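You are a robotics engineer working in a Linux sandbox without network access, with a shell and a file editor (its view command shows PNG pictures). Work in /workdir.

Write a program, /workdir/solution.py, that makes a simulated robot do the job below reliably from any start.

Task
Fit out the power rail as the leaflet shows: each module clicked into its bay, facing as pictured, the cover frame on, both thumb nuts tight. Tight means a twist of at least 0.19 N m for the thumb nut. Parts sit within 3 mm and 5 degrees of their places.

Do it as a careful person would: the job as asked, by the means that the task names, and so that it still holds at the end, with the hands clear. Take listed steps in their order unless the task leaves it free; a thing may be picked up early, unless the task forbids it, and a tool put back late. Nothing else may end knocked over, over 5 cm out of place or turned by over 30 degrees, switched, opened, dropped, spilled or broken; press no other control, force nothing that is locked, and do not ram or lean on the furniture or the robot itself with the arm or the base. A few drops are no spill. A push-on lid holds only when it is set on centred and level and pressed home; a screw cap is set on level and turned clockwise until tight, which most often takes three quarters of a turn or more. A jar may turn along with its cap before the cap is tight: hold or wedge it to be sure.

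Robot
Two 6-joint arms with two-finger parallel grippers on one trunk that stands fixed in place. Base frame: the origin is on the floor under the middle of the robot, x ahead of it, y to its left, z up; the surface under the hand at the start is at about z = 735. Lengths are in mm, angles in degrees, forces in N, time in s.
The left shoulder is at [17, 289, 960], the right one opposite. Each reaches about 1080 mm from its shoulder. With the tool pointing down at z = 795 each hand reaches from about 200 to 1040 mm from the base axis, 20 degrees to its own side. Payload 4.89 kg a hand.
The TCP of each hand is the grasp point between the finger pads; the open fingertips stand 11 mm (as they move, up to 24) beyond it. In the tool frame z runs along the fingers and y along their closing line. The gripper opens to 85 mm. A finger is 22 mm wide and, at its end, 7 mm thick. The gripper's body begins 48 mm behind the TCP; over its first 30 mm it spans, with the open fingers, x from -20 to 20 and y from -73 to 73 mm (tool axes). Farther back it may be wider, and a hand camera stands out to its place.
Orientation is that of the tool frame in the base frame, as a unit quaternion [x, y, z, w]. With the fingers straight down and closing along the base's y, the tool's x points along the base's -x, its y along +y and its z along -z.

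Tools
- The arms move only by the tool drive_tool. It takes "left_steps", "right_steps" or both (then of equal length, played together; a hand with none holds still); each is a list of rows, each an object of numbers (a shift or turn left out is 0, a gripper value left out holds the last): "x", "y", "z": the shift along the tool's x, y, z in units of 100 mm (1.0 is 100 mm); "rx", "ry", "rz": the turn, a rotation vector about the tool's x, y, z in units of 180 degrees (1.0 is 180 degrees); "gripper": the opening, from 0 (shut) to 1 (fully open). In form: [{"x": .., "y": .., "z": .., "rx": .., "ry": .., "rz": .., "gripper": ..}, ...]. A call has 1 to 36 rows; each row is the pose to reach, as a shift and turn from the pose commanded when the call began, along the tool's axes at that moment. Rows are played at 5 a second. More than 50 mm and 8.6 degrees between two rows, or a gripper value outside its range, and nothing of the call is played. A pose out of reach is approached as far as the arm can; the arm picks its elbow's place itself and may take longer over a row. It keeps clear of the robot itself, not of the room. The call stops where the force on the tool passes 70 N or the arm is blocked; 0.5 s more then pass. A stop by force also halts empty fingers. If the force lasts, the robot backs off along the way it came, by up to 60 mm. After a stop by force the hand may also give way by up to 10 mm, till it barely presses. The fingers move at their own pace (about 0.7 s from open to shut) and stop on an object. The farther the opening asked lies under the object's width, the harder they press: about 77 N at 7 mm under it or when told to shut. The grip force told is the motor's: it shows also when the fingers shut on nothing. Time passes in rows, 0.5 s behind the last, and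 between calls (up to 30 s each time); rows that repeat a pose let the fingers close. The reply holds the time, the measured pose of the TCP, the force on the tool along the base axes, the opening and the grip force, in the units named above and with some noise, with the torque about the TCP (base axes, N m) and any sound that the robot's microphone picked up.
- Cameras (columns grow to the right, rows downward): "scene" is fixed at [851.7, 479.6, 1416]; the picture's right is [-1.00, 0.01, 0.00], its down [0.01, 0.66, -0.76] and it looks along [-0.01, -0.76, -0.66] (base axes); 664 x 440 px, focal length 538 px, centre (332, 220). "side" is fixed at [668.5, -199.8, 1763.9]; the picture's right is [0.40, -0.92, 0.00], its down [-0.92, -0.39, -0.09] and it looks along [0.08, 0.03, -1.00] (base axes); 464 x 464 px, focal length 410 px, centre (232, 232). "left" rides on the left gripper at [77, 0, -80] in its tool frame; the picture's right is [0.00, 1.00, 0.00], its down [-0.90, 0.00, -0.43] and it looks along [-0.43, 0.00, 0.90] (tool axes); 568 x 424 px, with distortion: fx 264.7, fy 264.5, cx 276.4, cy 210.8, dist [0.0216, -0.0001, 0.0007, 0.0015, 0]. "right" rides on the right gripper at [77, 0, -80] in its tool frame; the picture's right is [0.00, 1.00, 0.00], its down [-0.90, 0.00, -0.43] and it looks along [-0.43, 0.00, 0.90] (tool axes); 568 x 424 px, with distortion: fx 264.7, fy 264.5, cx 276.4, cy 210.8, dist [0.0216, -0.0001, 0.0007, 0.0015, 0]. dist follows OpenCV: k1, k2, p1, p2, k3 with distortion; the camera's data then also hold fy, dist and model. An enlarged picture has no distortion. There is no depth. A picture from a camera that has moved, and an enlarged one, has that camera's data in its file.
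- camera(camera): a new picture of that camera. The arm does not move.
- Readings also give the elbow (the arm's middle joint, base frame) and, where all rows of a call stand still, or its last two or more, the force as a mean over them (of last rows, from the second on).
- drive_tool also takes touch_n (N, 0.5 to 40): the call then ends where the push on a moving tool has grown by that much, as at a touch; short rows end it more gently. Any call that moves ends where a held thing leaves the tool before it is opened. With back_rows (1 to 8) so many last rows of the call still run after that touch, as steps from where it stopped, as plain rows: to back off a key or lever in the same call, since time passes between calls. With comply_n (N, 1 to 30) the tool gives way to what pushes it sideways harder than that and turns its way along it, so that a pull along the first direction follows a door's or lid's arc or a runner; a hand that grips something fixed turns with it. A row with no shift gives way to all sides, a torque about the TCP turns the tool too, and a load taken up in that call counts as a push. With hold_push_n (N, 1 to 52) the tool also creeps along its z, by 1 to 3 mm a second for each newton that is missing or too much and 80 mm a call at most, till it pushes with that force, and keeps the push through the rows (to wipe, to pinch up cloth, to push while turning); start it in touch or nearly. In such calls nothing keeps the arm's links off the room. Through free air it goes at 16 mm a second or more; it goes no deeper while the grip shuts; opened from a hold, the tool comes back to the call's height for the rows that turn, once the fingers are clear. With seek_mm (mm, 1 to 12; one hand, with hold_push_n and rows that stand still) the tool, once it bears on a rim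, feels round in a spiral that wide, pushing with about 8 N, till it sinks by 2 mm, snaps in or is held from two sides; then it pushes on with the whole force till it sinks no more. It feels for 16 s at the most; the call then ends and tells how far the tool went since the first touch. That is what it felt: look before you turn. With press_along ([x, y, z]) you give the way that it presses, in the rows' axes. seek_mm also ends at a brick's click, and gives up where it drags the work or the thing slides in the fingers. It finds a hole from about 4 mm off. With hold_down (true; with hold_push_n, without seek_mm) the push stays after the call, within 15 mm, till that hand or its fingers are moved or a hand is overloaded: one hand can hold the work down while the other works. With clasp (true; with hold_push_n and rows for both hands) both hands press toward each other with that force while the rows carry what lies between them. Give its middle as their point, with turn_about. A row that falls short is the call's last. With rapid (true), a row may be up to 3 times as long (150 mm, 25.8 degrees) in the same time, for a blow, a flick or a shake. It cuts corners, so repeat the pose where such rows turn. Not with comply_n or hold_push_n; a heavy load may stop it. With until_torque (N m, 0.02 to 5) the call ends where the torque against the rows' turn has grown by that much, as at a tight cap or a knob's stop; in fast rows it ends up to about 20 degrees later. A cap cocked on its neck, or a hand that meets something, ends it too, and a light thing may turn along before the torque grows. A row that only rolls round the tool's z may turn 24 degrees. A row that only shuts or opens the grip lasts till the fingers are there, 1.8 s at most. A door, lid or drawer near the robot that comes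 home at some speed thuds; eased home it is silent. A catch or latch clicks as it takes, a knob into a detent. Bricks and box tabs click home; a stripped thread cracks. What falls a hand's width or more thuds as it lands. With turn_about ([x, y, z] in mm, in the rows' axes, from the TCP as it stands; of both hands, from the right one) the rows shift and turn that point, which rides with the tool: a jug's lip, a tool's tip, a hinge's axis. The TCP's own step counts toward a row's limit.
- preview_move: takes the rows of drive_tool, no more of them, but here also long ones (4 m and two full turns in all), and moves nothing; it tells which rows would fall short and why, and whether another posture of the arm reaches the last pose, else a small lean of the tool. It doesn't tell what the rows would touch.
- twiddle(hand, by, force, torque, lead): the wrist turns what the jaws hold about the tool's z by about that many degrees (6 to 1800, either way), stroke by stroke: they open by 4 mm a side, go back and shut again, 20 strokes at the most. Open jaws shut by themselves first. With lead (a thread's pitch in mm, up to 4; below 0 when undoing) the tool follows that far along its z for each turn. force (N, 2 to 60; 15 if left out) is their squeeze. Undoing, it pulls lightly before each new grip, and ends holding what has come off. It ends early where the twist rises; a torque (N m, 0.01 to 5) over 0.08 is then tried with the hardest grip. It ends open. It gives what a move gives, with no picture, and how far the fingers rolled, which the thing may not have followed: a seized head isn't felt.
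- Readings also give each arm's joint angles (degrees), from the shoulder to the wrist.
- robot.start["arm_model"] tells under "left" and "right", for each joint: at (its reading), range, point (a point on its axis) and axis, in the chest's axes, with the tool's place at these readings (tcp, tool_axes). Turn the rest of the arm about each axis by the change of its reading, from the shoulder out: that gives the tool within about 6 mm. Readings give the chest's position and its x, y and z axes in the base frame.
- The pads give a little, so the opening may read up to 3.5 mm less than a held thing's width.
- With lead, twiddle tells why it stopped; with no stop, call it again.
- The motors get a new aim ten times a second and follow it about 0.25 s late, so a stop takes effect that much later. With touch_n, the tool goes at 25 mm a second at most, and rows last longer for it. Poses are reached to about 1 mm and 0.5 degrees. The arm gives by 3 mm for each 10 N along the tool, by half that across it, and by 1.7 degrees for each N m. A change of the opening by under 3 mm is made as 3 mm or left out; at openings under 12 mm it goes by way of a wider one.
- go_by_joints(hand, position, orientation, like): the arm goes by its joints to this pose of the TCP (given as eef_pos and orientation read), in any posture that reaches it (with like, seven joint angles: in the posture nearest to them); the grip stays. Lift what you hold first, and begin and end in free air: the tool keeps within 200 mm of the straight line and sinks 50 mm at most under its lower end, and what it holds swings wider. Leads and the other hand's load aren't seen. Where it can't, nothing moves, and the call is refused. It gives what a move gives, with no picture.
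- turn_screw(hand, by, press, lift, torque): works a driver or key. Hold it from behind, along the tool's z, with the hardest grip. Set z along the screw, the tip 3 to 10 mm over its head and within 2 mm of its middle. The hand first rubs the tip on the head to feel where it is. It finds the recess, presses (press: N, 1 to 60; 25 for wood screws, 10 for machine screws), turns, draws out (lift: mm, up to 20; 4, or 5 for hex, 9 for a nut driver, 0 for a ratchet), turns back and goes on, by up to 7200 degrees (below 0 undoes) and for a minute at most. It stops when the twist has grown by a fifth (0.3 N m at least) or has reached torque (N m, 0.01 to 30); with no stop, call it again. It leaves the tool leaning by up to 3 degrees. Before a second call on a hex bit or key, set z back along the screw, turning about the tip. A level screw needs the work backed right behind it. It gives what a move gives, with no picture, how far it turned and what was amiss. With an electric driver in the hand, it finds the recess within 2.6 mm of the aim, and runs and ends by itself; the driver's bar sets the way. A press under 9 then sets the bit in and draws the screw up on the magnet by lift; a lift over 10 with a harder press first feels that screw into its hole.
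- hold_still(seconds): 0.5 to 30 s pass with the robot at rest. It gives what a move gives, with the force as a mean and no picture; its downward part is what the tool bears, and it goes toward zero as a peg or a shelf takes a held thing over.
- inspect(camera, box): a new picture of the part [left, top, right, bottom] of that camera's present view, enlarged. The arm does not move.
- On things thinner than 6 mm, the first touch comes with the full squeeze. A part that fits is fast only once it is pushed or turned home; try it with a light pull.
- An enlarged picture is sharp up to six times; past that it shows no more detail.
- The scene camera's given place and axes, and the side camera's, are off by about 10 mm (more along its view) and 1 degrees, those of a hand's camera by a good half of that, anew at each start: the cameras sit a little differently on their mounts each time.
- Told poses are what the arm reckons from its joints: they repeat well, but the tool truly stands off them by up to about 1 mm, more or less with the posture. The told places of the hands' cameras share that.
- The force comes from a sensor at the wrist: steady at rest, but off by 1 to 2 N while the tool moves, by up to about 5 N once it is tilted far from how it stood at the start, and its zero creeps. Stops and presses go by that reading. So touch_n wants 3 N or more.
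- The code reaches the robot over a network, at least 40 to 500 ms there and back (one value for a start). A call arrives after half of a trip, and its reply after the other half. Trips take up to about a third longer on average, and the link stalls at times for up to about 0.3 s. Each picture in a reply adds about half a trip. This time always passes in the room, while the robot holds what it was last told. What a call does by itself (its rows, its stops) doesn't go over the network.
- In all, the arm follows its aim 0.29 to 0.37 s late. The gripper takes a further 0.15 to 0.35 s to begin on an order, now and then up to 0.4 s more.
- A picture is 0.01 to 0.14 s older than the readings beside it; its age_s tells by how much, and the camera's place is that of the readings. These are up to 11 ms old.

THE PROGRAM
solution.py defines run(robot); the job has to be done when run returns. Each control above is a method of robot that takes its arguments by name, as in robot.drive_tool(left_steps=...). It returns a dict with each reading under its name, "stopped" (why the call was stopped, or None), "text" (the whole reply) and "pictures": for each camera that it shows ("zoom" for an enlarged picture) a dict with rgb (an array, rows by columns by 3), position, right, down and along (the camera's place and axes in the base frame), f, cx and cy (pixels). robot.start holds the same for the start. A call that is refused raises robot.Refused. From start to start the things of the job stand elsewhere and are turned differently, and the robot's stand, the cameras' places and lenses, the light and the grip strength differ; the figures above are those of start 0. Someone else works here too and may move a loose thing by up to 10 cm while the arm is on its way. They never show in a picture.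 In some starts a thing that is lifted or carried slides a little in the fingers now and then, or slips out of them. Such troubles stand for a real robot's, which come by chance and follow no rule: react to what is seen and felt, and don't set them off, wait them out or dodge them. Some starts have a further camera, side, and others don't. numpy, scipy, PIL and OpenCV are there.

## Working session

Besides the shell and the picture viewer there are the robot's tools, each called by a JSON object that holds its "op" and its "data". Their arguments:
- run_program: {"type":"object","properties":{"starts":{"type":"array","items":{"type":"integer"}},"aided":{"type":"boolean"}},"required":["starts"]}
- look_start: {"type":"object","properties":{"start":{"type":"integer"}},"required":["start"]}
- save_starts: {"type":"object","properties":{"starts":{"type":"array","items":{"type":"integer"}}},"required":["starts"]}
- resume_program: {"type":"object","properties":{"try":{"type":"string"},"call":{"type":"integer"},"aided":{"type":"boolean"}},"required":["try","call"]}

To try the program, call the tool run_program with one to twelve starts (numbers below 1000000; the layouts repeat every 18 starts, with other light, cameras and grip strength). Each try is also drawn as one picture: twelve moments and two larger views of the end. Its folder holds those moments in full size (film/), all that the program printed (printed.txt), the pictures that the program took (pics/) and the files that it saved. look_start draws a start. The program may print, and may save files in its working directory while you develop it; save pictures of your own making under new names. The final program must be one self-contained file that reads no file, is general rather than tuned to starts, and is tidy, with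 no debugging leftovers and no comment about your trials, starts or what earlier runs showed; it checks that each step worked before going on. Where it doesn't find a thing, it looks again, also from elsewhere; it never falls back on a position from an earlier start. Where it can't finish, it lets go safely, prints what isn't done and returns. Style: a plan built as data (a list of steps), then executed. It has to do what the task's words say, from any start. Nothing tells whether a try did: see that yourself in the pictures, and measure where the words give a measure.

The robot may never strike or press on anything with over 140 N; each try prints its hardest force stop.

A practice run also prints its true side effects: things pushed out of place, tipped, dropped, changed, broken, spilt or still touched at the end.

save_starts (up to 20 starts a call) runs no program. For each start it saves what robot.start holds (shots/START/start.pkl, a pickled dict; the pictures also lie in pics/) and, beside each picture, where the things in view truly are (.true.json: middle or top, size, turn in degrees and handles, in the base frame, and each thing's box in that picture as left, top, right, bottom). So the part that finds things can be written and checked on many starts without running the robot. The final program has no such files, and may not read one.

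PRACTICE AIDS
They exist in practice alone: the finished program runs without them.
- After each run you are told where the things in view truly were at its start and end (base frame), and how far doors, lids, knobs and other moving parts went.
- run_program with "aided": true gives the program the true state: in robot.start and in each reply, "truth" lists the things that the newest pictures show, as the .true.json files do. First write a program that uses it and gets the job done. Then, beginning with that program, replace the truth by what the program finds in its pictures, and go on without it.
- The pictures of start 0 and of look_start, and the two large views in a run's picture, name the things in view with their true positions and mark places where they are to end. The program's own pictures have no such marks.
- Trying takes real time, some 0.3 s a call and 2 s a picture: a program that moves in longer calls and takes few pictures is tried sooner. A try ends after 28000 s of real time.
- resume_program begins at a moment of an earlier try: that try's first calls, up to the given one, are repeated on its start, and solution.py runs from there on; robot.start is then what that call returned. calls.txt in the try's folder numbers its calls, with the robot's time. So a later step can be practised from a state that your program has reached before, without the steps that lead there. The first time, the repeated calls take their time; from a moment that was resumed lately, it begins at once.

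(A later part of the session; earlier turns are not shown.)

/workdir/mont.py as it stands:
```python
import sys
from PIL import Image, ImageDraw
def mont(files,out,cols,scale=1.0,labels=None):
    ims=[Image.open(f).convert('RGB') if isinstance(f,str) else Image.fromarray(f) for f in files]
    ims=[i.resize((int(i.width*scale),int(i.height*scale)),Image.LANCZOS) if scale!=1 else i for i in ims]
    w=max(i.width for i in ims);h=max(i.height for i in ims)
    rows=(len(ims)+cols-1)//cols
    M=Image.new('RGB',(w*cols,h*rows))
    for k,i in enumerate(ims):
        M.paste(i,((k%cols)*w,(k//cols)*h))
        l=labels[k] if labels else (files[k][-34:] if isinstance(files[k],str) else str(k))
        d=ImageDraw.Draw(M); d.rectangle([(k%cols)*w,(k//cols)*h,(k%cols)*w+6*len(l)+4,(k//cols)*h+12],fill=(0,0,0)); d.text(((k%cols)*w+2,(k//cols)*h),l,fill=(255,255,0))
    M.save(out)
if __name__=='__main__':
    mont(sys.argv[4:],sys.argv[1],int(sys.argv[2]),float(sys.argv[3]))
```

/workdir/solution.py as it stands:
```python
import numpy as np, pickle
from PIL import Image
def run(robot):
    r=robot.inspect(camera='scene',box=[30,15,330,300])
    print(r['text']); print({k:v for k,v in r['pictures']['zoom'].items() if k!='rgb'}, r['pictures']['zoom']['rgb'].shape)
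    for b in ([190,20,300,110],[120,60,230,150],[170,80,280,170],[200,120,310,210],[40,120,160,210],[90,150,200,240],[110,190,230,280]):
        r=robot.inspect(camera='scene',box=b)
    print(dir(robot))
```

{"op": "run_program", "data": {"starts": [4], "aided": true}}

```text
start 4: the program ran to its end; ended at 2 s after 8 calls; force stops 0; side effects: none; picture: runs/002_start4/film.png
truly, at the start (base frame, mm): power rail middle [923.0, -265.0, 772.0], turned -90.0 degrees; cover frame middle [1033.0, -265.0, 750.0], turned -90.0 degrees; red switch module middle [831.0, -253.0, 762.0], turned 11.0 degrees; white outlet module middle [796.0, -30.0, 762.0], turned 35.0 degrees; white outlet module middle [928.0, -562.0, 754.0], turned -127.0 degrees; blue charger module middle [668.0, -200.0, 754.0], turned -97.0 degrees; yellow network module middle [737.0, -236.0, 760.0], turned 129.0 degrees; green video module middle [990.0, -30.0, 762.0], turned -29.0 degrees; thumb nut middle [673.0, -141.0, 743.0], turned 72.0 degrees; thumb nut middle [724.0, -479.0, 743.0], turned -78.0 degrees; red porch middle [788.0, 62.0, 761.0], turned -90.0 degrees; mast middle [783.0, 133.0, 768.0], turned 0.0 degrees; site sign middle [818.0, 195.0, 762.0], turned -90.0 degrees; model tree middle [818.0, 265.0, 769.0], turned -90.0 degrees; white roof middle [856.0, 133.0, 748.0], turned -90.0 degrees; green roof middle [866.0, 52.0, 748.0], turned -90.0 degrees
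truly, at the end (base frame, mm): power rail middle [923.0, -265.0, 772.0], turned -90.0 degrees; cover frame middle [1033.0, -265.0, 750.0], turned -90.0 degrees; red switch module middle [831.0, -253.0, 762.0], turned 11.0 degrees; white outlet module middle [796.0, -30.0, 762.0], turned 35.0 degrees; white outlet module middle [928.0, -562.0, 754.0], turned -127.0 degrees; blue charger module middle [668.0, -200.0, 754.0], turned -97.0 degrees; yellow network module middle [737.0, -236.0, 760.0], turned 129.0 degrees; green video module middle [990.0, -30.0, 762.0], turned -29.0 degrees; thumb nut middle [673.0, -141.0, 743.0], turned 72.0 degrees; thumb nut middle [724.0, -479.0, 743.0], turned -78.0 degrees; red porch middle [788.0, 62.0, 761.0], turned -90.0 degrees; mast middle [783.0, 133.0, 768.0], turned 0.0 degrees; site sign middle [818.0, 195.0, 762.0], turned -90.0 degrees; model tree middle [818.0, 265.0, 769.0], turned -90.0 degrees; white roof middle [856.0, 133.0, 748.0], turned -90.0 degrees; green roof middle [866.0, 52.0, 748.0], turned -90.0 degrees
1.54 times; it has an f, cx and cy of its own
{'position': array([ 452.9,  101.9, 1611.5]), 'right': array([-0.7116, -0.7026,  0.    ]), 'down': array([-0.5587,  0.5658, -0.6064]), 'along': array([ 0.426 , -0.4315, -0.7952]), 'f': 876.3, 'cx': 512.6, 'cy': 316.5, 'age_s': 0.028} (440, 664, 3)
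['Refused', '__class__', '__delattr__', '__dict__', '__dir__', '__doc__', '__eq__', '__firstlineno__', '__format__', '__ge__', '__getattr__', '__getattribute__', '__getstate__', '__gt__', '__hash__', '__init__', '__init_subclass__', '__le__', '__lt__', '__module__', '__ne__', '__new__', '__reduce__', '__reduce_ex__', '__repr__', '__setattr__', '__sizeof__', '__static_attributes__', '__str__', '__subclasshook__', '__weakref__', '_answer', '_n', 'start']
```

```bash
cd /workdir; ls -R runs | head -60; cat runs/002_start4/calls.txt; cat runs/002_start4/printed.txt | head -20; python3 mont.py v/a.png 3 1 runs/002_start4/pics/*zoom*.png
```

```text
runs:
002_start4

runs/002_start4:
calls.txt
film
film.png
pics
printed.txt
solution.py

runs/002_start4/film:
00_0s.png
01_0s.png
02_0s.png
03_0s.png
04_0s.png
05_0s.png
06_2s.png
07_2s.png
08_2s.png
09_2s.png
10_2s.png
11_2s.png

runs/002_start4/pics:
000_left.json
000_left.png
000_right.json
000_right.png
000_scene.json
000_scene.png
000_side.json
000_side.png
001_zoom.json
001_zoom.png
002_zoom.json
002_zoom.png
003_zoom.json
003_zoom.png
004_zoom.json
004_zoom.png
005_zoom.json
005_zoom.png
006_zoom.json
006_zoom.png
007_zoom.json
007_zoom.png
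008_zoom.json
008_zoom.png
1 0.1 s inspect
2 0.3 s inspect
3 0.6 s inspect
4 0.8 s inspect
5 1.0 s inspect
6 1.2 s inspect
7 1.6 s inspect
8 1.8 s inspect
1.54 times; it has an f, cx and cy of its own
{'position': array([ 452.9,  101.9, 1611.5]), 'right': array([-0.7116, -0.7026,  0.    ]), 'down': array([-0.5587,  0.5658, -0.6064]), 'along': array([ 0.426 , -0.4315, -0.7952]), 'f': 876.3, 'cx': 512.6, 'cy': 316.5, 'age_s': 0.028} (440, 664, 3)
['Refused', '__class__', '__delattr__', '__dict__', '__dir__', '__doc__', '__eq__', '__firstlineno__', '__format__', '__ge__', '__getattr__', '__getattribute__', '__getstate__', '__gt__', '__hash__', '__init__', '__init_subclass__', '__le__', '__lt__', '__module__', '__ne__', '__new__', '__reduce__', '__reduce_ex__', '__repr__', '__setattr__', '__sizeof__', '__static_attributes__', '__str__', '__subclasshook__', '__weakref__', '_answer', '_n', 'start']
```

View /workdir/v/a.png

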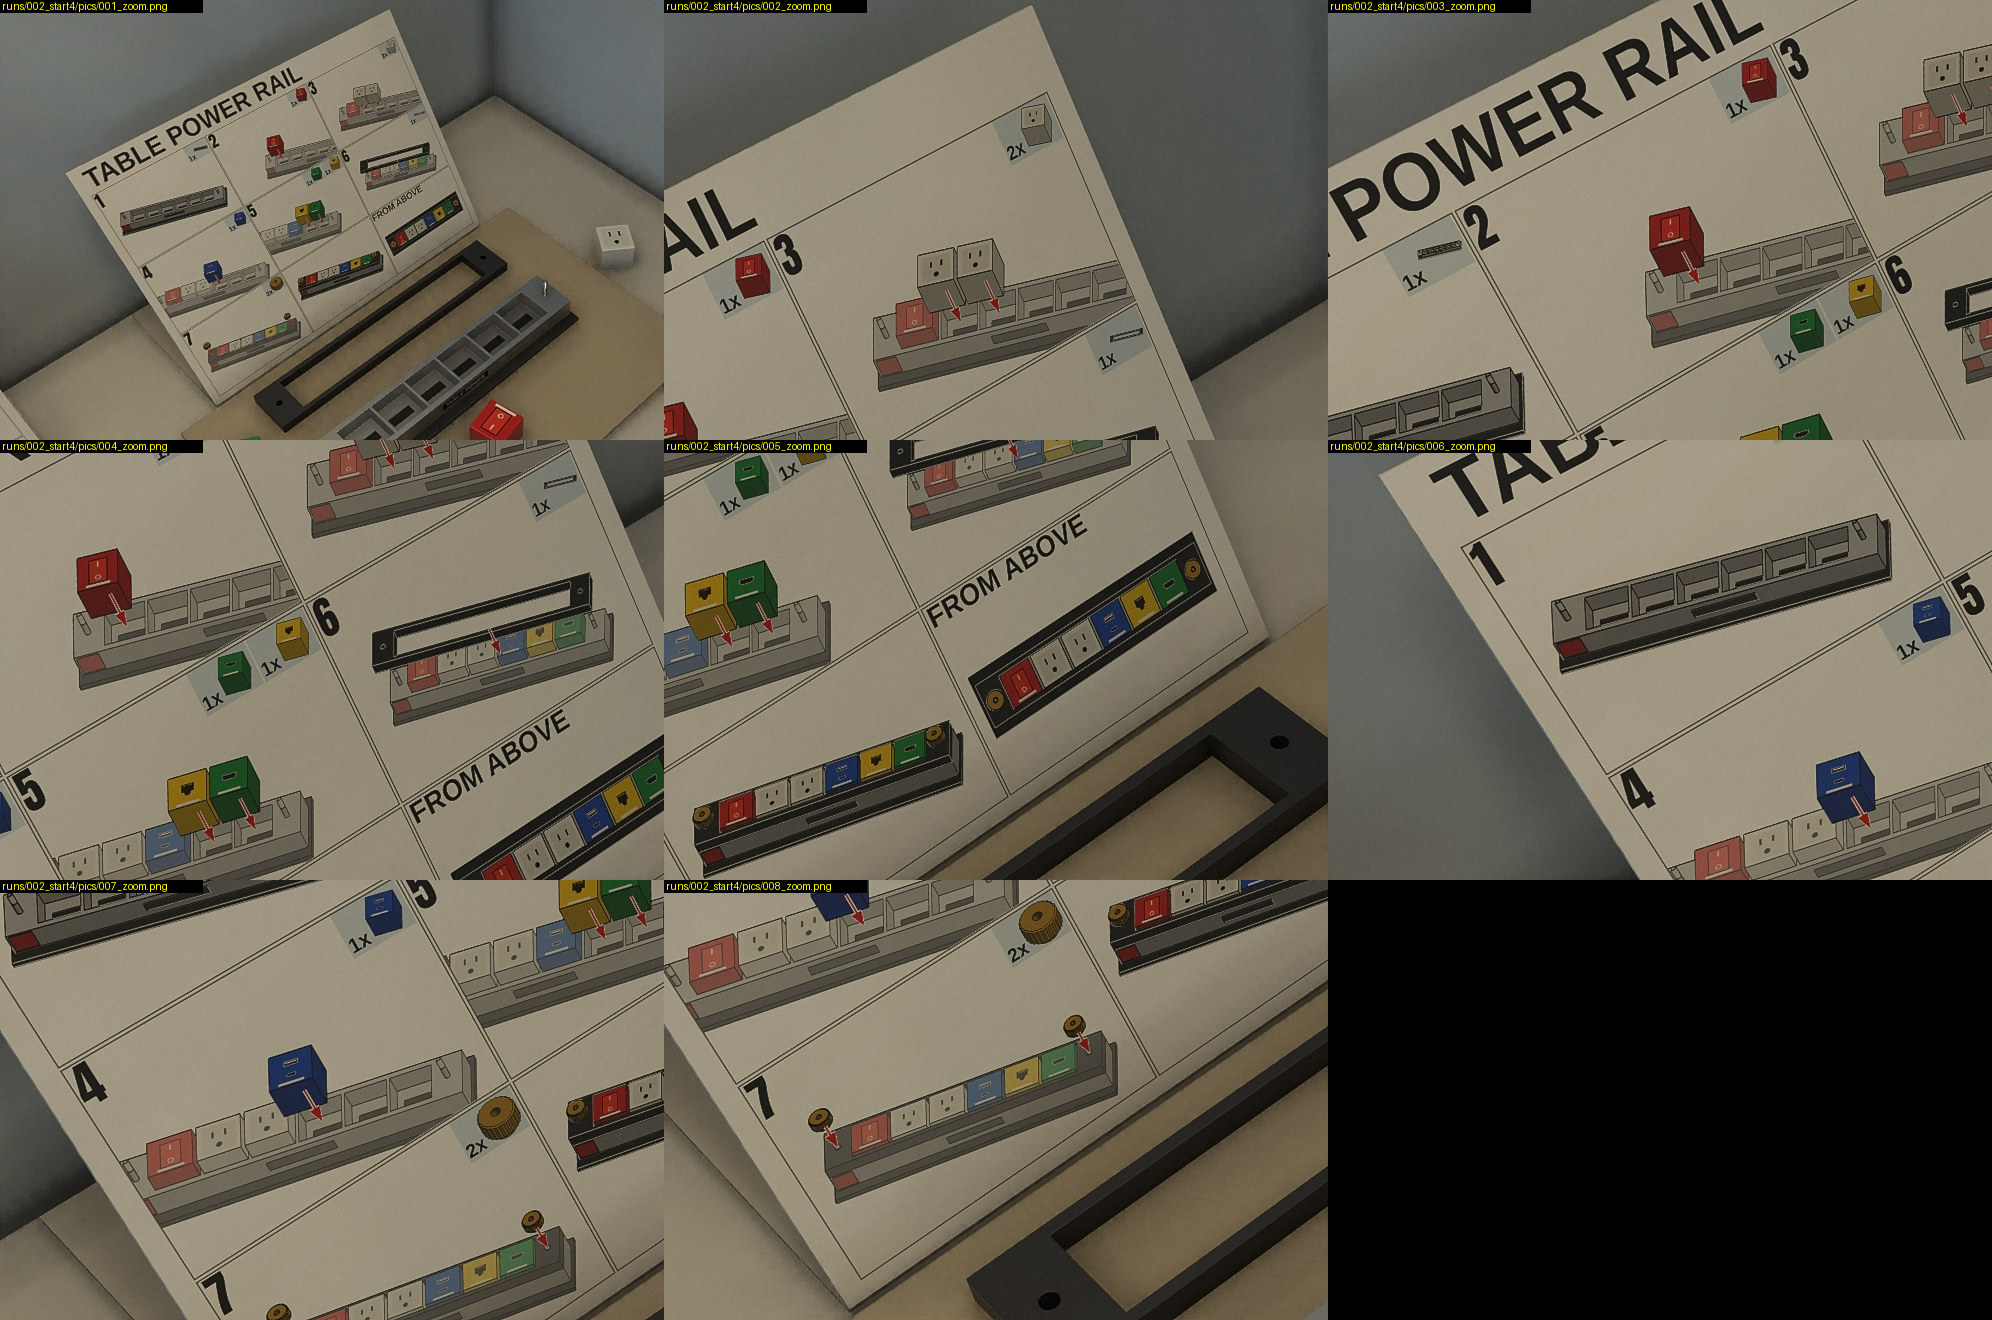

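View /workdir/runs/002_start4/film.png

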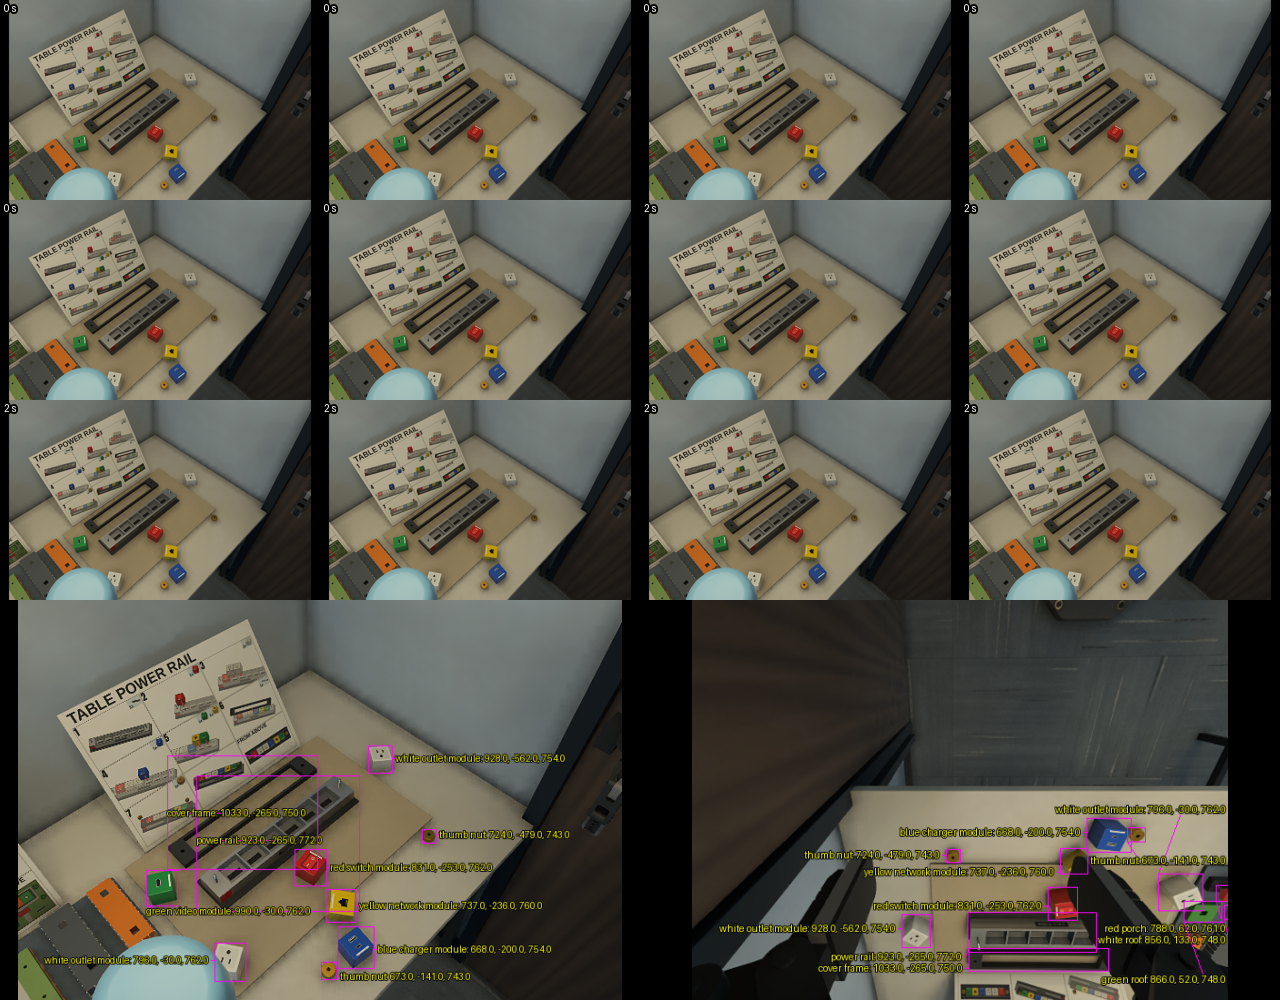

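```bash
cd /workdir; cat > base.py <<'E'
import numpy as np, pickle, time
from scipy.spatial.transform import Rotation as Rot
def rv(v): return Rot.from_rotvec(np.radians(np.asarray(v,float))).as_matrix()
def ori(yaw,lean=0,side=0):
    # yaw 0: tool x along -x base ; lean about closing axis (tip outward for +)
    return rv([0,0,yaw])@np.diag([-1.,1,-1])@rv([0,-lean,0])@rv([side,0,0])
class A:
    def __init__(s,robot): s.r=robot; s.last=robot.start; s.log=[]
    def pose(s,h): return np.array(s.last[h+'_eef_pos']),Rot.from_quat(s.last[h+'_orientation']).as_matrix()
    def call(s,name,**k):
        t=time.time(); r=getattr(s.r,name)(**k)
        if 'left_eef_pos' in r: s.last=r
        s.log.append((name,k,r)); s.dt=time.time()-t
        return r
    def rows(s,h,p,R,step=40,ang=8,grip=None):
        p0,R0=s.pose(h); d=R0.T@(np.array(p)-p0); w=np.degrees(Rot.from_matrix(R0.T@R).as_rotvec())
        n=int(max(1,np.ceil(np.linalg.norm(d)/step),np.ceil(np.linalg.norm(w)/ang)))
        out=[]
        for i in range(1,n+1):
            a=i/n; row=dict(zip(('x','y','z','rx','ry','rz'),[*map(float,d*a/100),*map(float,w*a/180)]))
            if grip is not None: row['gripper']=grip/85
            out.append(row)
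        return out
    def move(s,h,p,R=None,step=40,ang=8,grip=None,hold=0,**k):
        if R is None: R=s.pose(h)[1]
        rows=s.rows(h,p,R,step,ang,grip); rows+=[rows[-1]]*hold
        r=s.call('drive_tool',**{h+'_steps':rows},**k)
        q,Q=s.pose(h)
        print('move',h,np.round(p,1),'err',np.round(q-p,1),round(np.degrees(Rot.from_matrix(Q.T@R).magnitude()),2),'F',r[h+'_ft_force'],'w',r[h+'_grip_width'],'stop',r['stopped'],'t',r['time_s'],'real',round(s.dt,1),list(r['pictures']),r[h+'_joint angles'])
        return r
    def grip(s,h,w,n=5):
        r=s.call('drive_tool',**{h+'_steps':[{'gripper':w/85}]*n}); print('grip',w,r[h+'_grip_width'],r[h+'_grip_force'],r[h+'_ft_force'],r['stopped']); return r
    def save(s,f='log.pkl'): pickle.dump((s.r.start,s.log),open(f,'wb'))
E
cat > t1.py <<'E'
def run(robot):
    a=A(robot)
    print(robot.start.keys())
    r=a.move('right',[850,-165,950],ori(0,-10))
    print(r['text'])
    r=a.call('camera',camera='right'); print(r['text'],a.dt, r.keys())
    rows=a.rows('right',[1033,-165,800],ori(0),step=400,ang=90)
    r=a.call('preview_move',right_steps=rows); print(r['text'],r.keys())
    for p,R in (([900,-290,860],ori(0,0)),([923,-240,850],ori(-90,-20)),([923,-130,850],ori(-90,-20)),([900,-80,850],ori(0,10)),([800,-30,860],ori(0,-20)),([757,-159,830],ori(0,-20)),([667,-238,840],ori(0,-20)),([734,-380,840],ori(0,-20))):
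        a.move('right',p,R)
        a.call('camera',camera='right')
        a.call('inspect',camera='right',box=[170,90,380,250])
    a.call('camera',camera='scene')
    a.save()
E
cat base.py t1.py > solution.py
```

```text
(no output)
```

{"op": "run_program", "data": {"starts": [0], "aided": true}}

```text
start 0: the program ran to its end; ended at 26 s after 28 calls; force stops 0; side effects: none; picture: runs/003_start0/film.png
truly, at the start (base frame, mm): power rail middle [923.0, -165.0, 772.0], turned -90.0 degrees; cover frame middle [1033.0, -165.0, 750.0], turned -90.0 degrees; red switch module middle [667.0, -238.0, 754.0], turned -70.0 degrees; white outlet module middle [811.0, -27.0, 762.0], turned -96.0 degrees; white outlet module middle [975.0, -420.0, 762.0], turned -81.0 degrees; blue charger module middle [734.0, -380.0, 759.0], turned -125.0 degrees; yellow network module middle [865.0, 81.0, 762.0], turned -1.0 degrees; green video module middle [750.0, 61.0, 762.0], turned 108.0 degrees; thumb nut middle [757.0, -159.0, 751.0], turned 2.0 degrees; thumb nut middle [814.0, -486.0, 743.0], turned -24.0 degrees; red porch middle [788.0, 162.0, 761.0], turned -90.0 degrees; mast middle [783.0, 233.0, 768.0], turned 0.0 degrees; green roof middle [866.0, 152.0, 748.0], turned -90.0 degrees; site sign middle [818.0, 295.0, 762.0], turned -90.0 degrees; white roof middle [856.0, 233.0, 748.0], turned -90.0 degrees; model tree middle [818.0, 365.0, 769.0], turned -90.0 degrees
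truly, at the end (base frame, mm): power rail middle [923.0, -165.0, 772.0], turned -90.0 degrees; cover frame middle [1033.0, -165.0, 750.0], turned -90.0 degrees; red switch module middle [667.0, -238.0, 754.0], turned -70.0 degrees; white outlet module middle [811.0, -27.0, 762.0], turned -96.0 degrees; white outlet module middle [975.0, -420.0, 762.0], turned -81.0 degrees; blue charger module middle [734.0, -380.0, 759.0], turned -125.0 degrees; yellow network module middle [865.0, 81.0, 762.0], turned -1.0 degrees; green video module middle [750.0, 61.0, 762.0], turned 108.0 degrees; thumb nut middle [757.0, -159.0, 751.0], turned 2.0 degrees; thumb nut middle [814.0, -486.0, 743.0], turned -24.0 degrees; red porch middle [788.0, 162.0, 761.0], turned -90.0 degrees; beige work board middle [918.0, -165.0, 739.0], turned -90.0 degrees; mast middle [783.0, 233.0, 768.0], turned 0.0 degrees; green roof middle [866.0, 152.0, 748.0], turned -90.0 degrees; site sign middle [818.0, 295.0, 762.0], turned -90.0 degrees; white roof middle [856.0, 233.0, 748.0], turned -90.0 degrees
est axes', 'truth', 'pictures', 'arm_model'])
move right [ 850 -165  950] err [-0.2  0.8 -0.4] 0.25 F [0.0, 0.8, 0.2] w 85.3 stop None t 2.4 real 4.3 [] [8.2, 61.1, 0.0, 23.1, 74.1, 88.7, 8.1]
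time_s: 2.4
left_eef_pos: [640.6, 89.5, 989.5]
left_orientation: [0.0, 1.0, -0.001, 0.0]
left_ft_force: [-0.4, 0.9, 0.4]
left_moment: [-0.12, -0.05, 0.0]
left_grip_width: 85.3
left_grip_force: 0.1
left_joint angles: [18.1, 25.0, 0.0, 81.9, 106.9, 90.0, 18.0]
left_elbow: [228.0, 358.0, 1344.9]
right_eef_pos: [849.8, -164.2, 949.6]
right_orientation: [0.0, 0.996, -0.002, -0.088]
right_ft_force: [0.0, 0.8, 0.2]
right_moment: [-0.11, -0.03, 0.01]
right_grip_width: 85.3
right_grip_force: 0.1
right_joint angles: [8.2, 61.1, 0.0, 23.1, 74.1, 88.7, 8.1]
right_elbow: [427.0, -360.0, 1165.9]
right joints allow a turn about the tool's z of: [160.0, -180.0]
chest position: [0.2, 0.2, 960.0]
chest axes: [[1.0, 0.0002, -0.0002], [-0.0002, 1.0, -0.0001], [0.0002, 0.0001, 1.0]]
taken 1.3392372131347656 dict_keys(['stopped', 'text', 'taken', 'truth', 'pictures'])
right hand would fall short: row 1 (row 1: joint 3 at its end (1 is at the shoulder); short by 179.0 mm and 7.0 degrees; no clear posture reaches the last pose from here) dict_keys(['stopped', 'text', 'right hand would fall short', 'truth', 'pictures'])
move right [ 900 -290  860] err [ 0.4 -0.5 -0.3] 0.53 F [-0.5, 0.0, 0.9] w 85.3 stop None t 4.9 real 3.3 [] [-0.4, 57.1, 0.0, 46.0, 103.4, 89.6, -0.5]
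move right [ 923 -240  850] err [0.5 0.  0.5] 0.36 F [-0.7, -0.8, -0.4] w 85.3 stop None t 8.9 real 6.1 [] [-2.4, 62.1, 0.0, 39.5, 100.5, 70.2, 87.5]
move right [ 923 -130  850] err [ 0.   0.1 -0.4] 0.22 F [0.0, -0.9, -0.1] w 85.3 stop None t 11.2 real 3.1 [] [4.9, 66.2, 0.0, 32.2, 100.4, 70.2, 95.3]
move right [900 -80 850] err [-0.3  0.2  0.2] 0.27 F [-0.4, -0.8, -0.1] w 85.3 stop None t 15.2 real 6.1 [] [14.2, 62.1, 0.0, 40.9, 112.8, 92.3, 14.0]
move right [800 -30 860] err [ 4.9 -3.1 -1.2] 1.94 F [0.2, 0.1, 0.5] w 85.3 stop None t 17.7 real 2.7 [] [16.7, 76.9, 0.0, 3.9, 63.5, 84.8, 16.0]
move right [ 757 -159  830] err [-1.  -0.2  0. ] 0.37 F [0.4, 1.4, 0.6] w 85.3 stop None t 20.2 real 2.7 [] [9.0, 53.9, 0.0, 53.9, 87.9, 86.6, 8.4]
move right [ 667 -238  840] err [ 0.6 -0.9  0.9] 0.3 F [-0.1, 1.3, 1.1] w 85.3 stop None t 22.4 real 2.2 [] [4.0, 38.6, 0.0, 80.3, 98.8, 88.9, 3.9]
move right [ 734 -380  840] err [1.  0.2 0.6] 0.37 F [0.2, 1.1, -0.3] w 85.3 stop None t 24.8 real 2.7 [] [-7.1, 44.1, 0.0, 70.4, 94.8, 92.6, -7.0]
```

```bash
cd /workdir; ls runs/003_start0 runs/003_start0/pics; python3 mont.py v/a.png 3 1 runs/003_start0/pics/0{0[1-9],1,2}*right.png;  python3 mont.py v/b.png 3 1 runs/003_start0/pics/*zoom*.png; head -c 600 runs/003_start0/printed.txt
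```

```text
runs/003_start0:
calls.txt
film
film.png
log.pkl
pics
printed.txt
solution.py

runs/003_start0/pics:
000_left.json
000_left.png
000_right.json
000_right.png
000_scene.json
000_scene.png
000_side.json
000_side.png
002_right.json
002_right.png
005_right.json
005_right.png
007_zoom.json
007_zoom.png
009_right.json
009_right.png
010_zoom.json
010_zoom.png
013_right.json
013_right.png
014_zoom.json
014_zoom.png
016_right.json
016_right.png
017_zoom.json
017_zoom.png
020_right.json
020_right.png
021_zoom.json
021_zoom.png
023_right.json
023_right.png
024_zoom.json
024_zoom.png
026_right.json
026_right.png
027_zoom.json
027_zoom.png
030_right.json
030_right.png
031_zoom.json
031_zoom.png
032_scene.json
032_scene.png
dict_keys(['stopped', 'text', 'time_s', 'left_eef_pos', 'left_orientation', 'left_ft_force', 'left_moment', 'left_grip_width', 'left_grip_force', 'left_joint angles', 'left_elbow', 'right_eef_pos', 'right_orientation', 'right_ft_force', 'right_moment', 'right_grip_width', 'right_grip_force', 'right_joint angles', 'right_elbow', 'chest position', 'chest axes', 'truth', 'pictures', 'arm_model'])
move right [ 850 -165  950] err [-0.2  0.8 -0.4] 0.25 F [0.0, 0.8, 0.2] w 85.3 stop None t 2.4 real 4.3 [] [8.2, 61.1, 0.0, 23.1, 74.1, 88.7, 8.1]
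time_s: 2.4
left_eef_pos: [640.6, 89.5, 989.5]
left_orie
```

View /workdir/v/a.png

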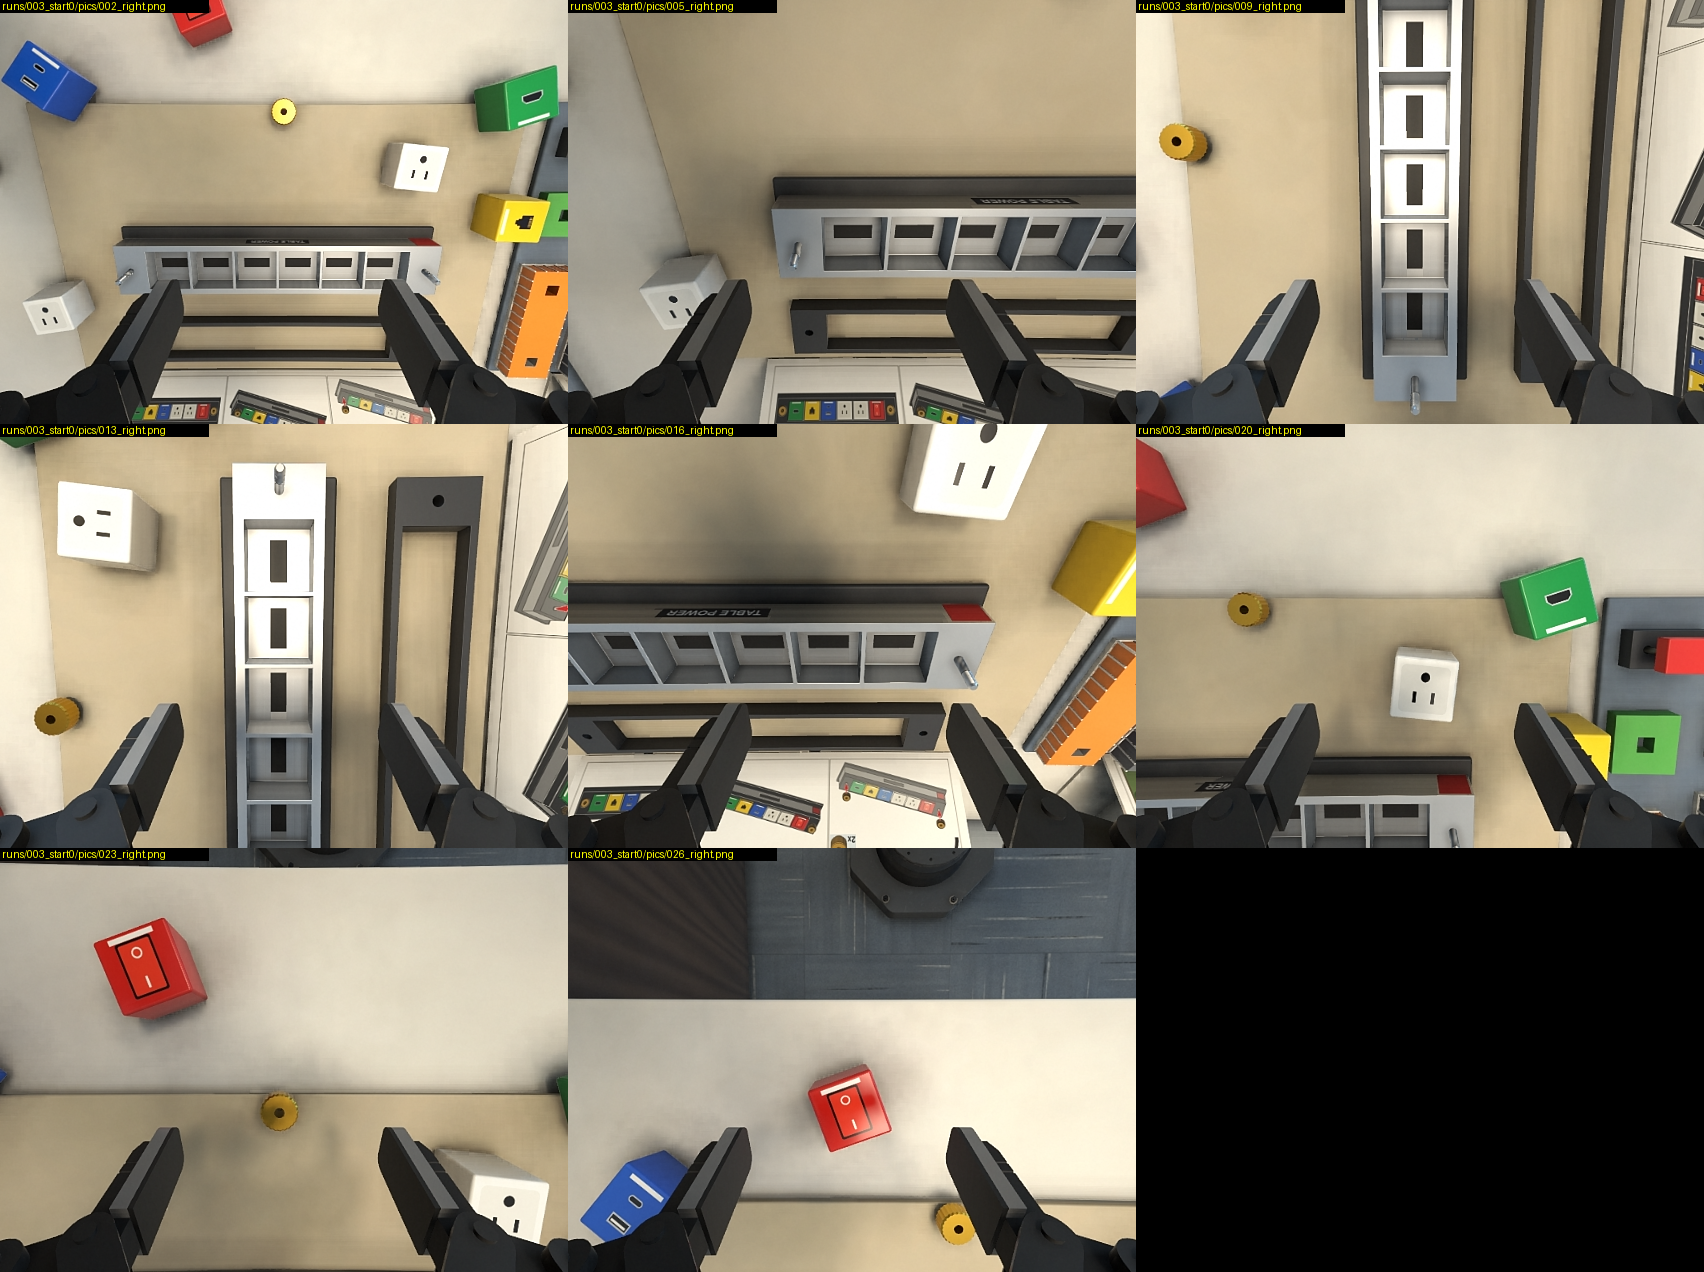

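View /workdir/v/b.png

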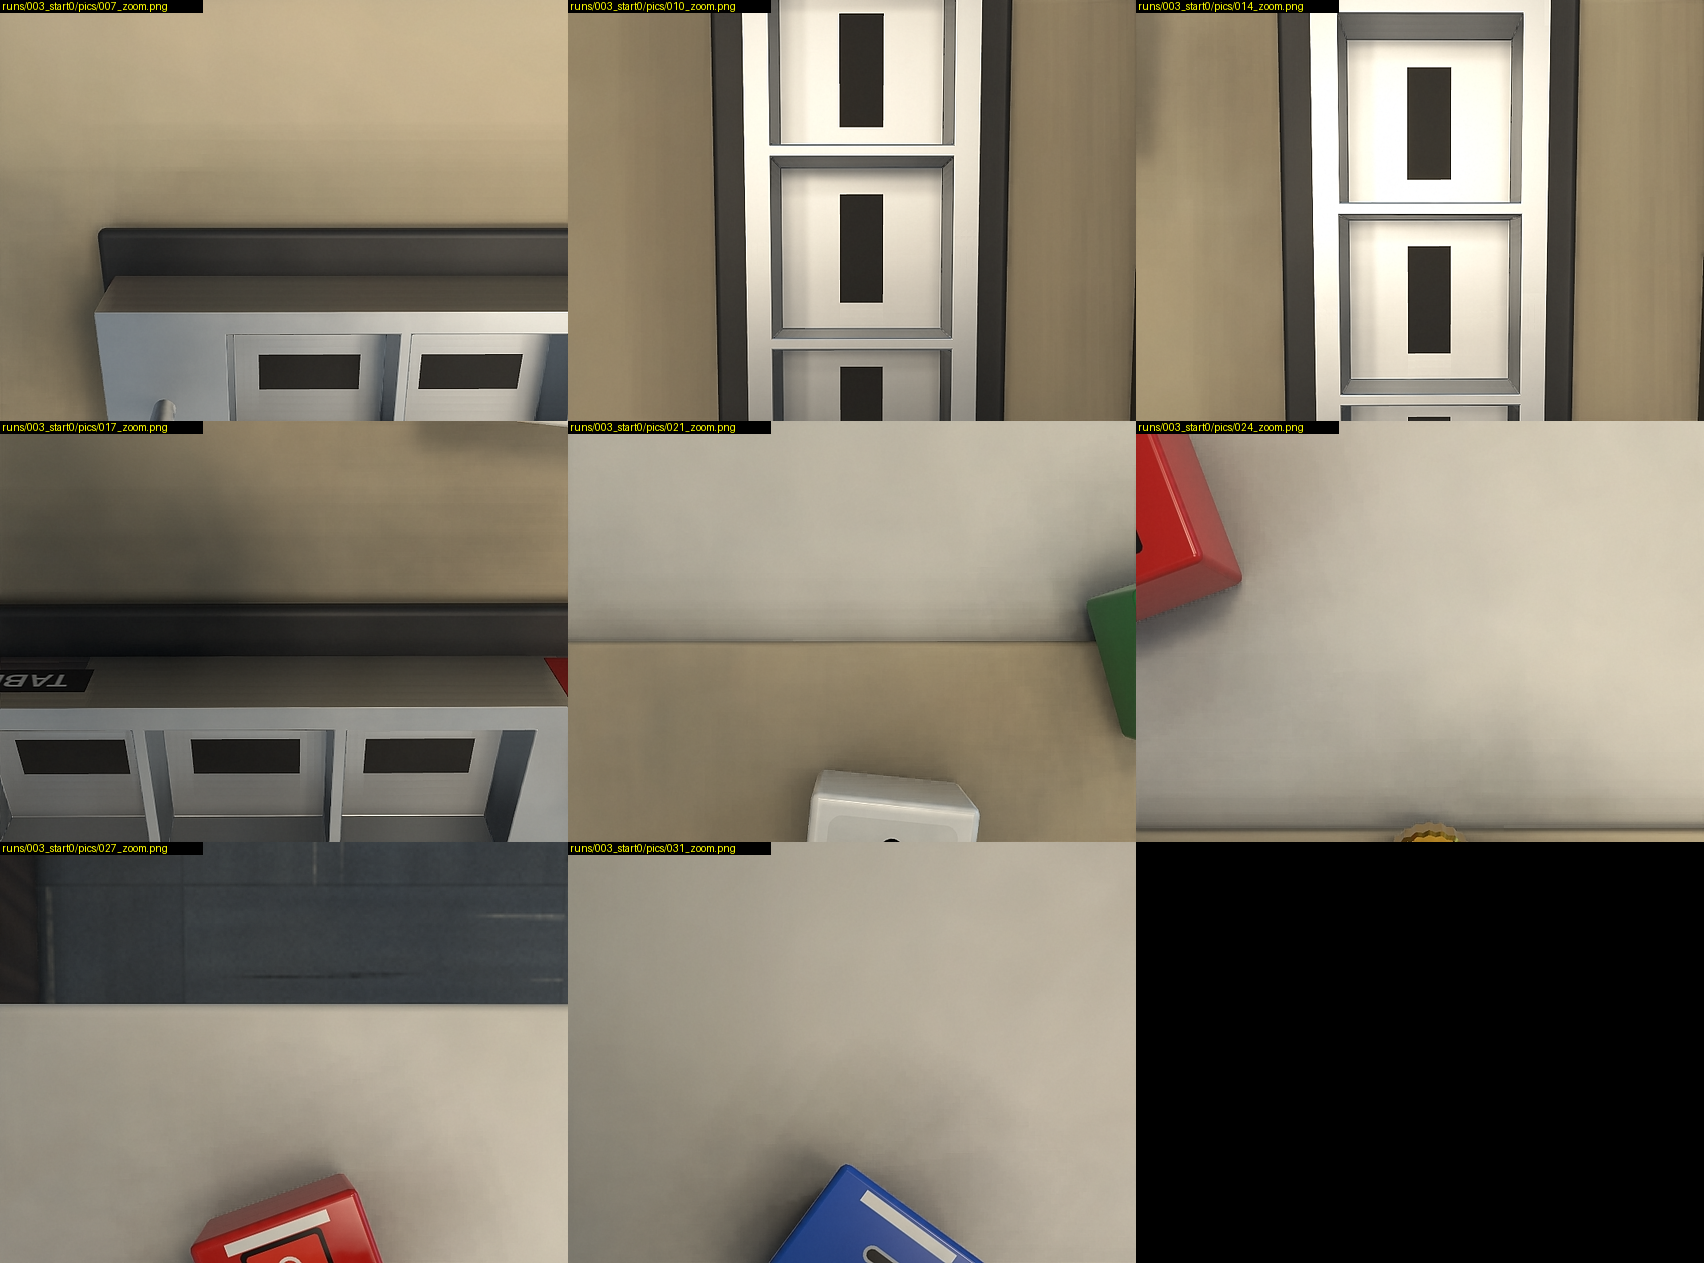

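```bash
cd /workdir; cat > dev.py <<'E'
import numpy as np, pickle, cv2
from scipy.spatial.transform import Rotation as Rot
from scipy.ndimage import map_coordinates
from scipy.optimize import least_squares
from PIL import Image
def rv(v): return Rot.from_rotvec(np.radians(np.asarray(v,float))).as_matrix()
def loadlog(run):
    st,log=pickle.load(open(f'runs/{run}/log.pkl','rb')); last=st; out=[]
    for name,k,r in log:
        if 'left_eef_pos' in r: last=r
        for c,p in r['pictures'].items():
            p=dict(p); p['cam']=k.get('camera',c); p['kind']=c; p['state']=last; p['truth']=r.get('truth'); out.append(p)
    return st,log,out
def campose(p,m=np.zeros(6)):
    R=np.stack([p['right'],p['down'],p['along']],1); u,_,vt=np.linalg.svd(R); R=u@vt
    return p['position']+R@m[:3],R@rv(m[3:])
def proj(p,X,m=np.zeros(6)):
    c,R=campose(p,m); Y=(X-c)@R; x=Y[...,0]/Y[...,2]; y=Y[...,1]/Y[...,2]
    if 'dist' in p:
        k1,k2,p1,p2,k3=p['dist']; r2=x*x+y*y; k=1+r2*(k1+r2*(k2+r2*k3))
        x,y=x*k+2*p1*x*y+p2*(r2+2*x*x),y*k+p1*(r2+2*y*y)+2*p2*x*y
    return np.stack([p['f']*x+p['cx'],p.get('fy',p['f'])*y+p['cy']],-1)
def rect(p,o,ex,ey,w,h,s,m=np.zeros(6),off=0):
    u=(np.arange(int(w*s))+.5)/s-w/2; v=(np.arange(int(h*s))+.5)/s-h/2
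    X=np.array(o,float)+u[None,:,None]*np.array(ex,float)-v[:,None,None]*np.array(ey,float)
    q=(proj(p,X,m)+off).astype(np.float32)
    return cv2.remap(p['rgb'],q[...,0],q[...,1],cv2.INTER_CUBIC)
E
python3 - <<'E'
from dev import *
st,log,P=loadlog('003_start0')
for p in P:
    if p['cam']=='right':
        s=p['state']; Rt=Rot.from_quat(s['right_orientation']).as_matrix(); c,R=campose(p)
        print(p['kind'],np.round(Rt.T@(c-s['right_eef_pos']),1),np.round(np.degrees(Rot.from_matrix(Rt.T@R).as_rotvec()),2),p['f'],p['cx'],p['cy'],p.get('fy'),p['age_s'],p['rgb'].shape)
ims=[]
for i in (3,5):
    ims.append(rect(P[i],[923,-165,751],[0,-1,0],[1,0,0],400,110,4))
for i in (3,5):
    ims.append(rect(P[i],[923,-165,775],[0,-1,0],[1,0,0],400,110,4))
Image.fromarray(np.vstack(ims)).save('v/a.png')
print(P[0]['truth'][:2])
E
```

```text
right [ 77.4  -0.8 -81. ] [-20.09 -19.92  88.5 ] 264.7 276.4 210.8 264.5 0.03 (424, 568, 3)
right [ 77.4  -0.3 -80.8] [-19.94 -20.17  88.47] 264.7 276.4 210.8 264.5 0.044 (424, 568, 3)
zoom [ 77.4   0.  -80.8] [-19.92 -20.19  88.46] 698.2 288.0 317.6 None 0.03 (421, 568, 3)
right [ 77.   -0.4 -80.6] [-20.12 -19.97  88.5 ] 264.7 276.4 210.8 264.5 0.04 (424, 568, 3)
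zoom [ 77.   -0.4 -80.5] [-20.13 -19.97  88.48] 698.2 288.0 317.6 None 0.036 (421, 568, 3)
right [ 77.1  -0.8 -80.8] [-20.04 -19.93  88.44] 264.7 276.4 210.8 264.5 0.044 (424, 568, 3)
zoom [ 76.9  -0.8 -80.9] [-20.04 -19.9   88.45] 698.2 288.0 317.6 None 0.017 (421, 568, 3)
right [ 77.2  -0.5 -80.7] [-19.94 -20.07  88.38] 264.7 276.4 210.8 264.5 0.034 (424, 568, 3)
zoom [ 77.2  -0.4 -80.7] [-19.93 -20.06  88.43] 698.2 288.0 317.6 None 0.016 (421, 568, 3)
right [ 77.8  -0.7 -80.6] [-19.96 -19.91  88.44] 264.7 276.4 210.8 264.5 0.024 (424, 568, 3)
zoom [ 77.8  -0.9 -80.6] [-19.94 -19.89  88.45] 698.2 288.0 317.6 None 0.033 (421, 568, 3)
right [ 77.5  -0.3 -80.4] [-19.82 -20.1   88.44] 264.7 276.4 210.8 264.5 0.024 (424, 568, 3)
zoom [ 77.6  -0.1 -80.5] [-19.79 -20.11  88.43] 698.2 288.0 317.6 None 0.033 (421, 568, 3)
right [ 77.3  -0.4 -80.6] [-19.85 -20.01  88.45] 264.7 276.4 210.8 264.5 0.025 (424, 568, 3)
zoom [ 77.4  -0.3 -80.6] [-19.8  -20.01  88.43] 698.2 288.0 317.6 None 0.021 (421, 568, 3)
right [ 77.9  -0.3 -80.5] [-19.98 -20.03  88.47] 264.7 276.4 210.8 264.5 0.036 (424, 568, 3)
zoom [ 77.9  -0.2 -80.5] [-19.97 -20.07  88.46] 698.2 288.0 317.6 None 0.022 (421, 568, 3)
[{'name': 'power rail', 'centre': [923.0, -165.0, 772.0], 'size': [360.0, 84.0, 58.0], 'yaw': -90.0, 'tilt': 0, 'foot_top_z': [743.0, 801.0]}, {'name': 'cover frame', 'centre': [1033.0, -165.0, 750.0], 'size': [352.0, 58.0, 14.0], 'yaw': -90.0, 'tilt': 0, 'foot_top_z': [743.0, 757.0]}]
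```

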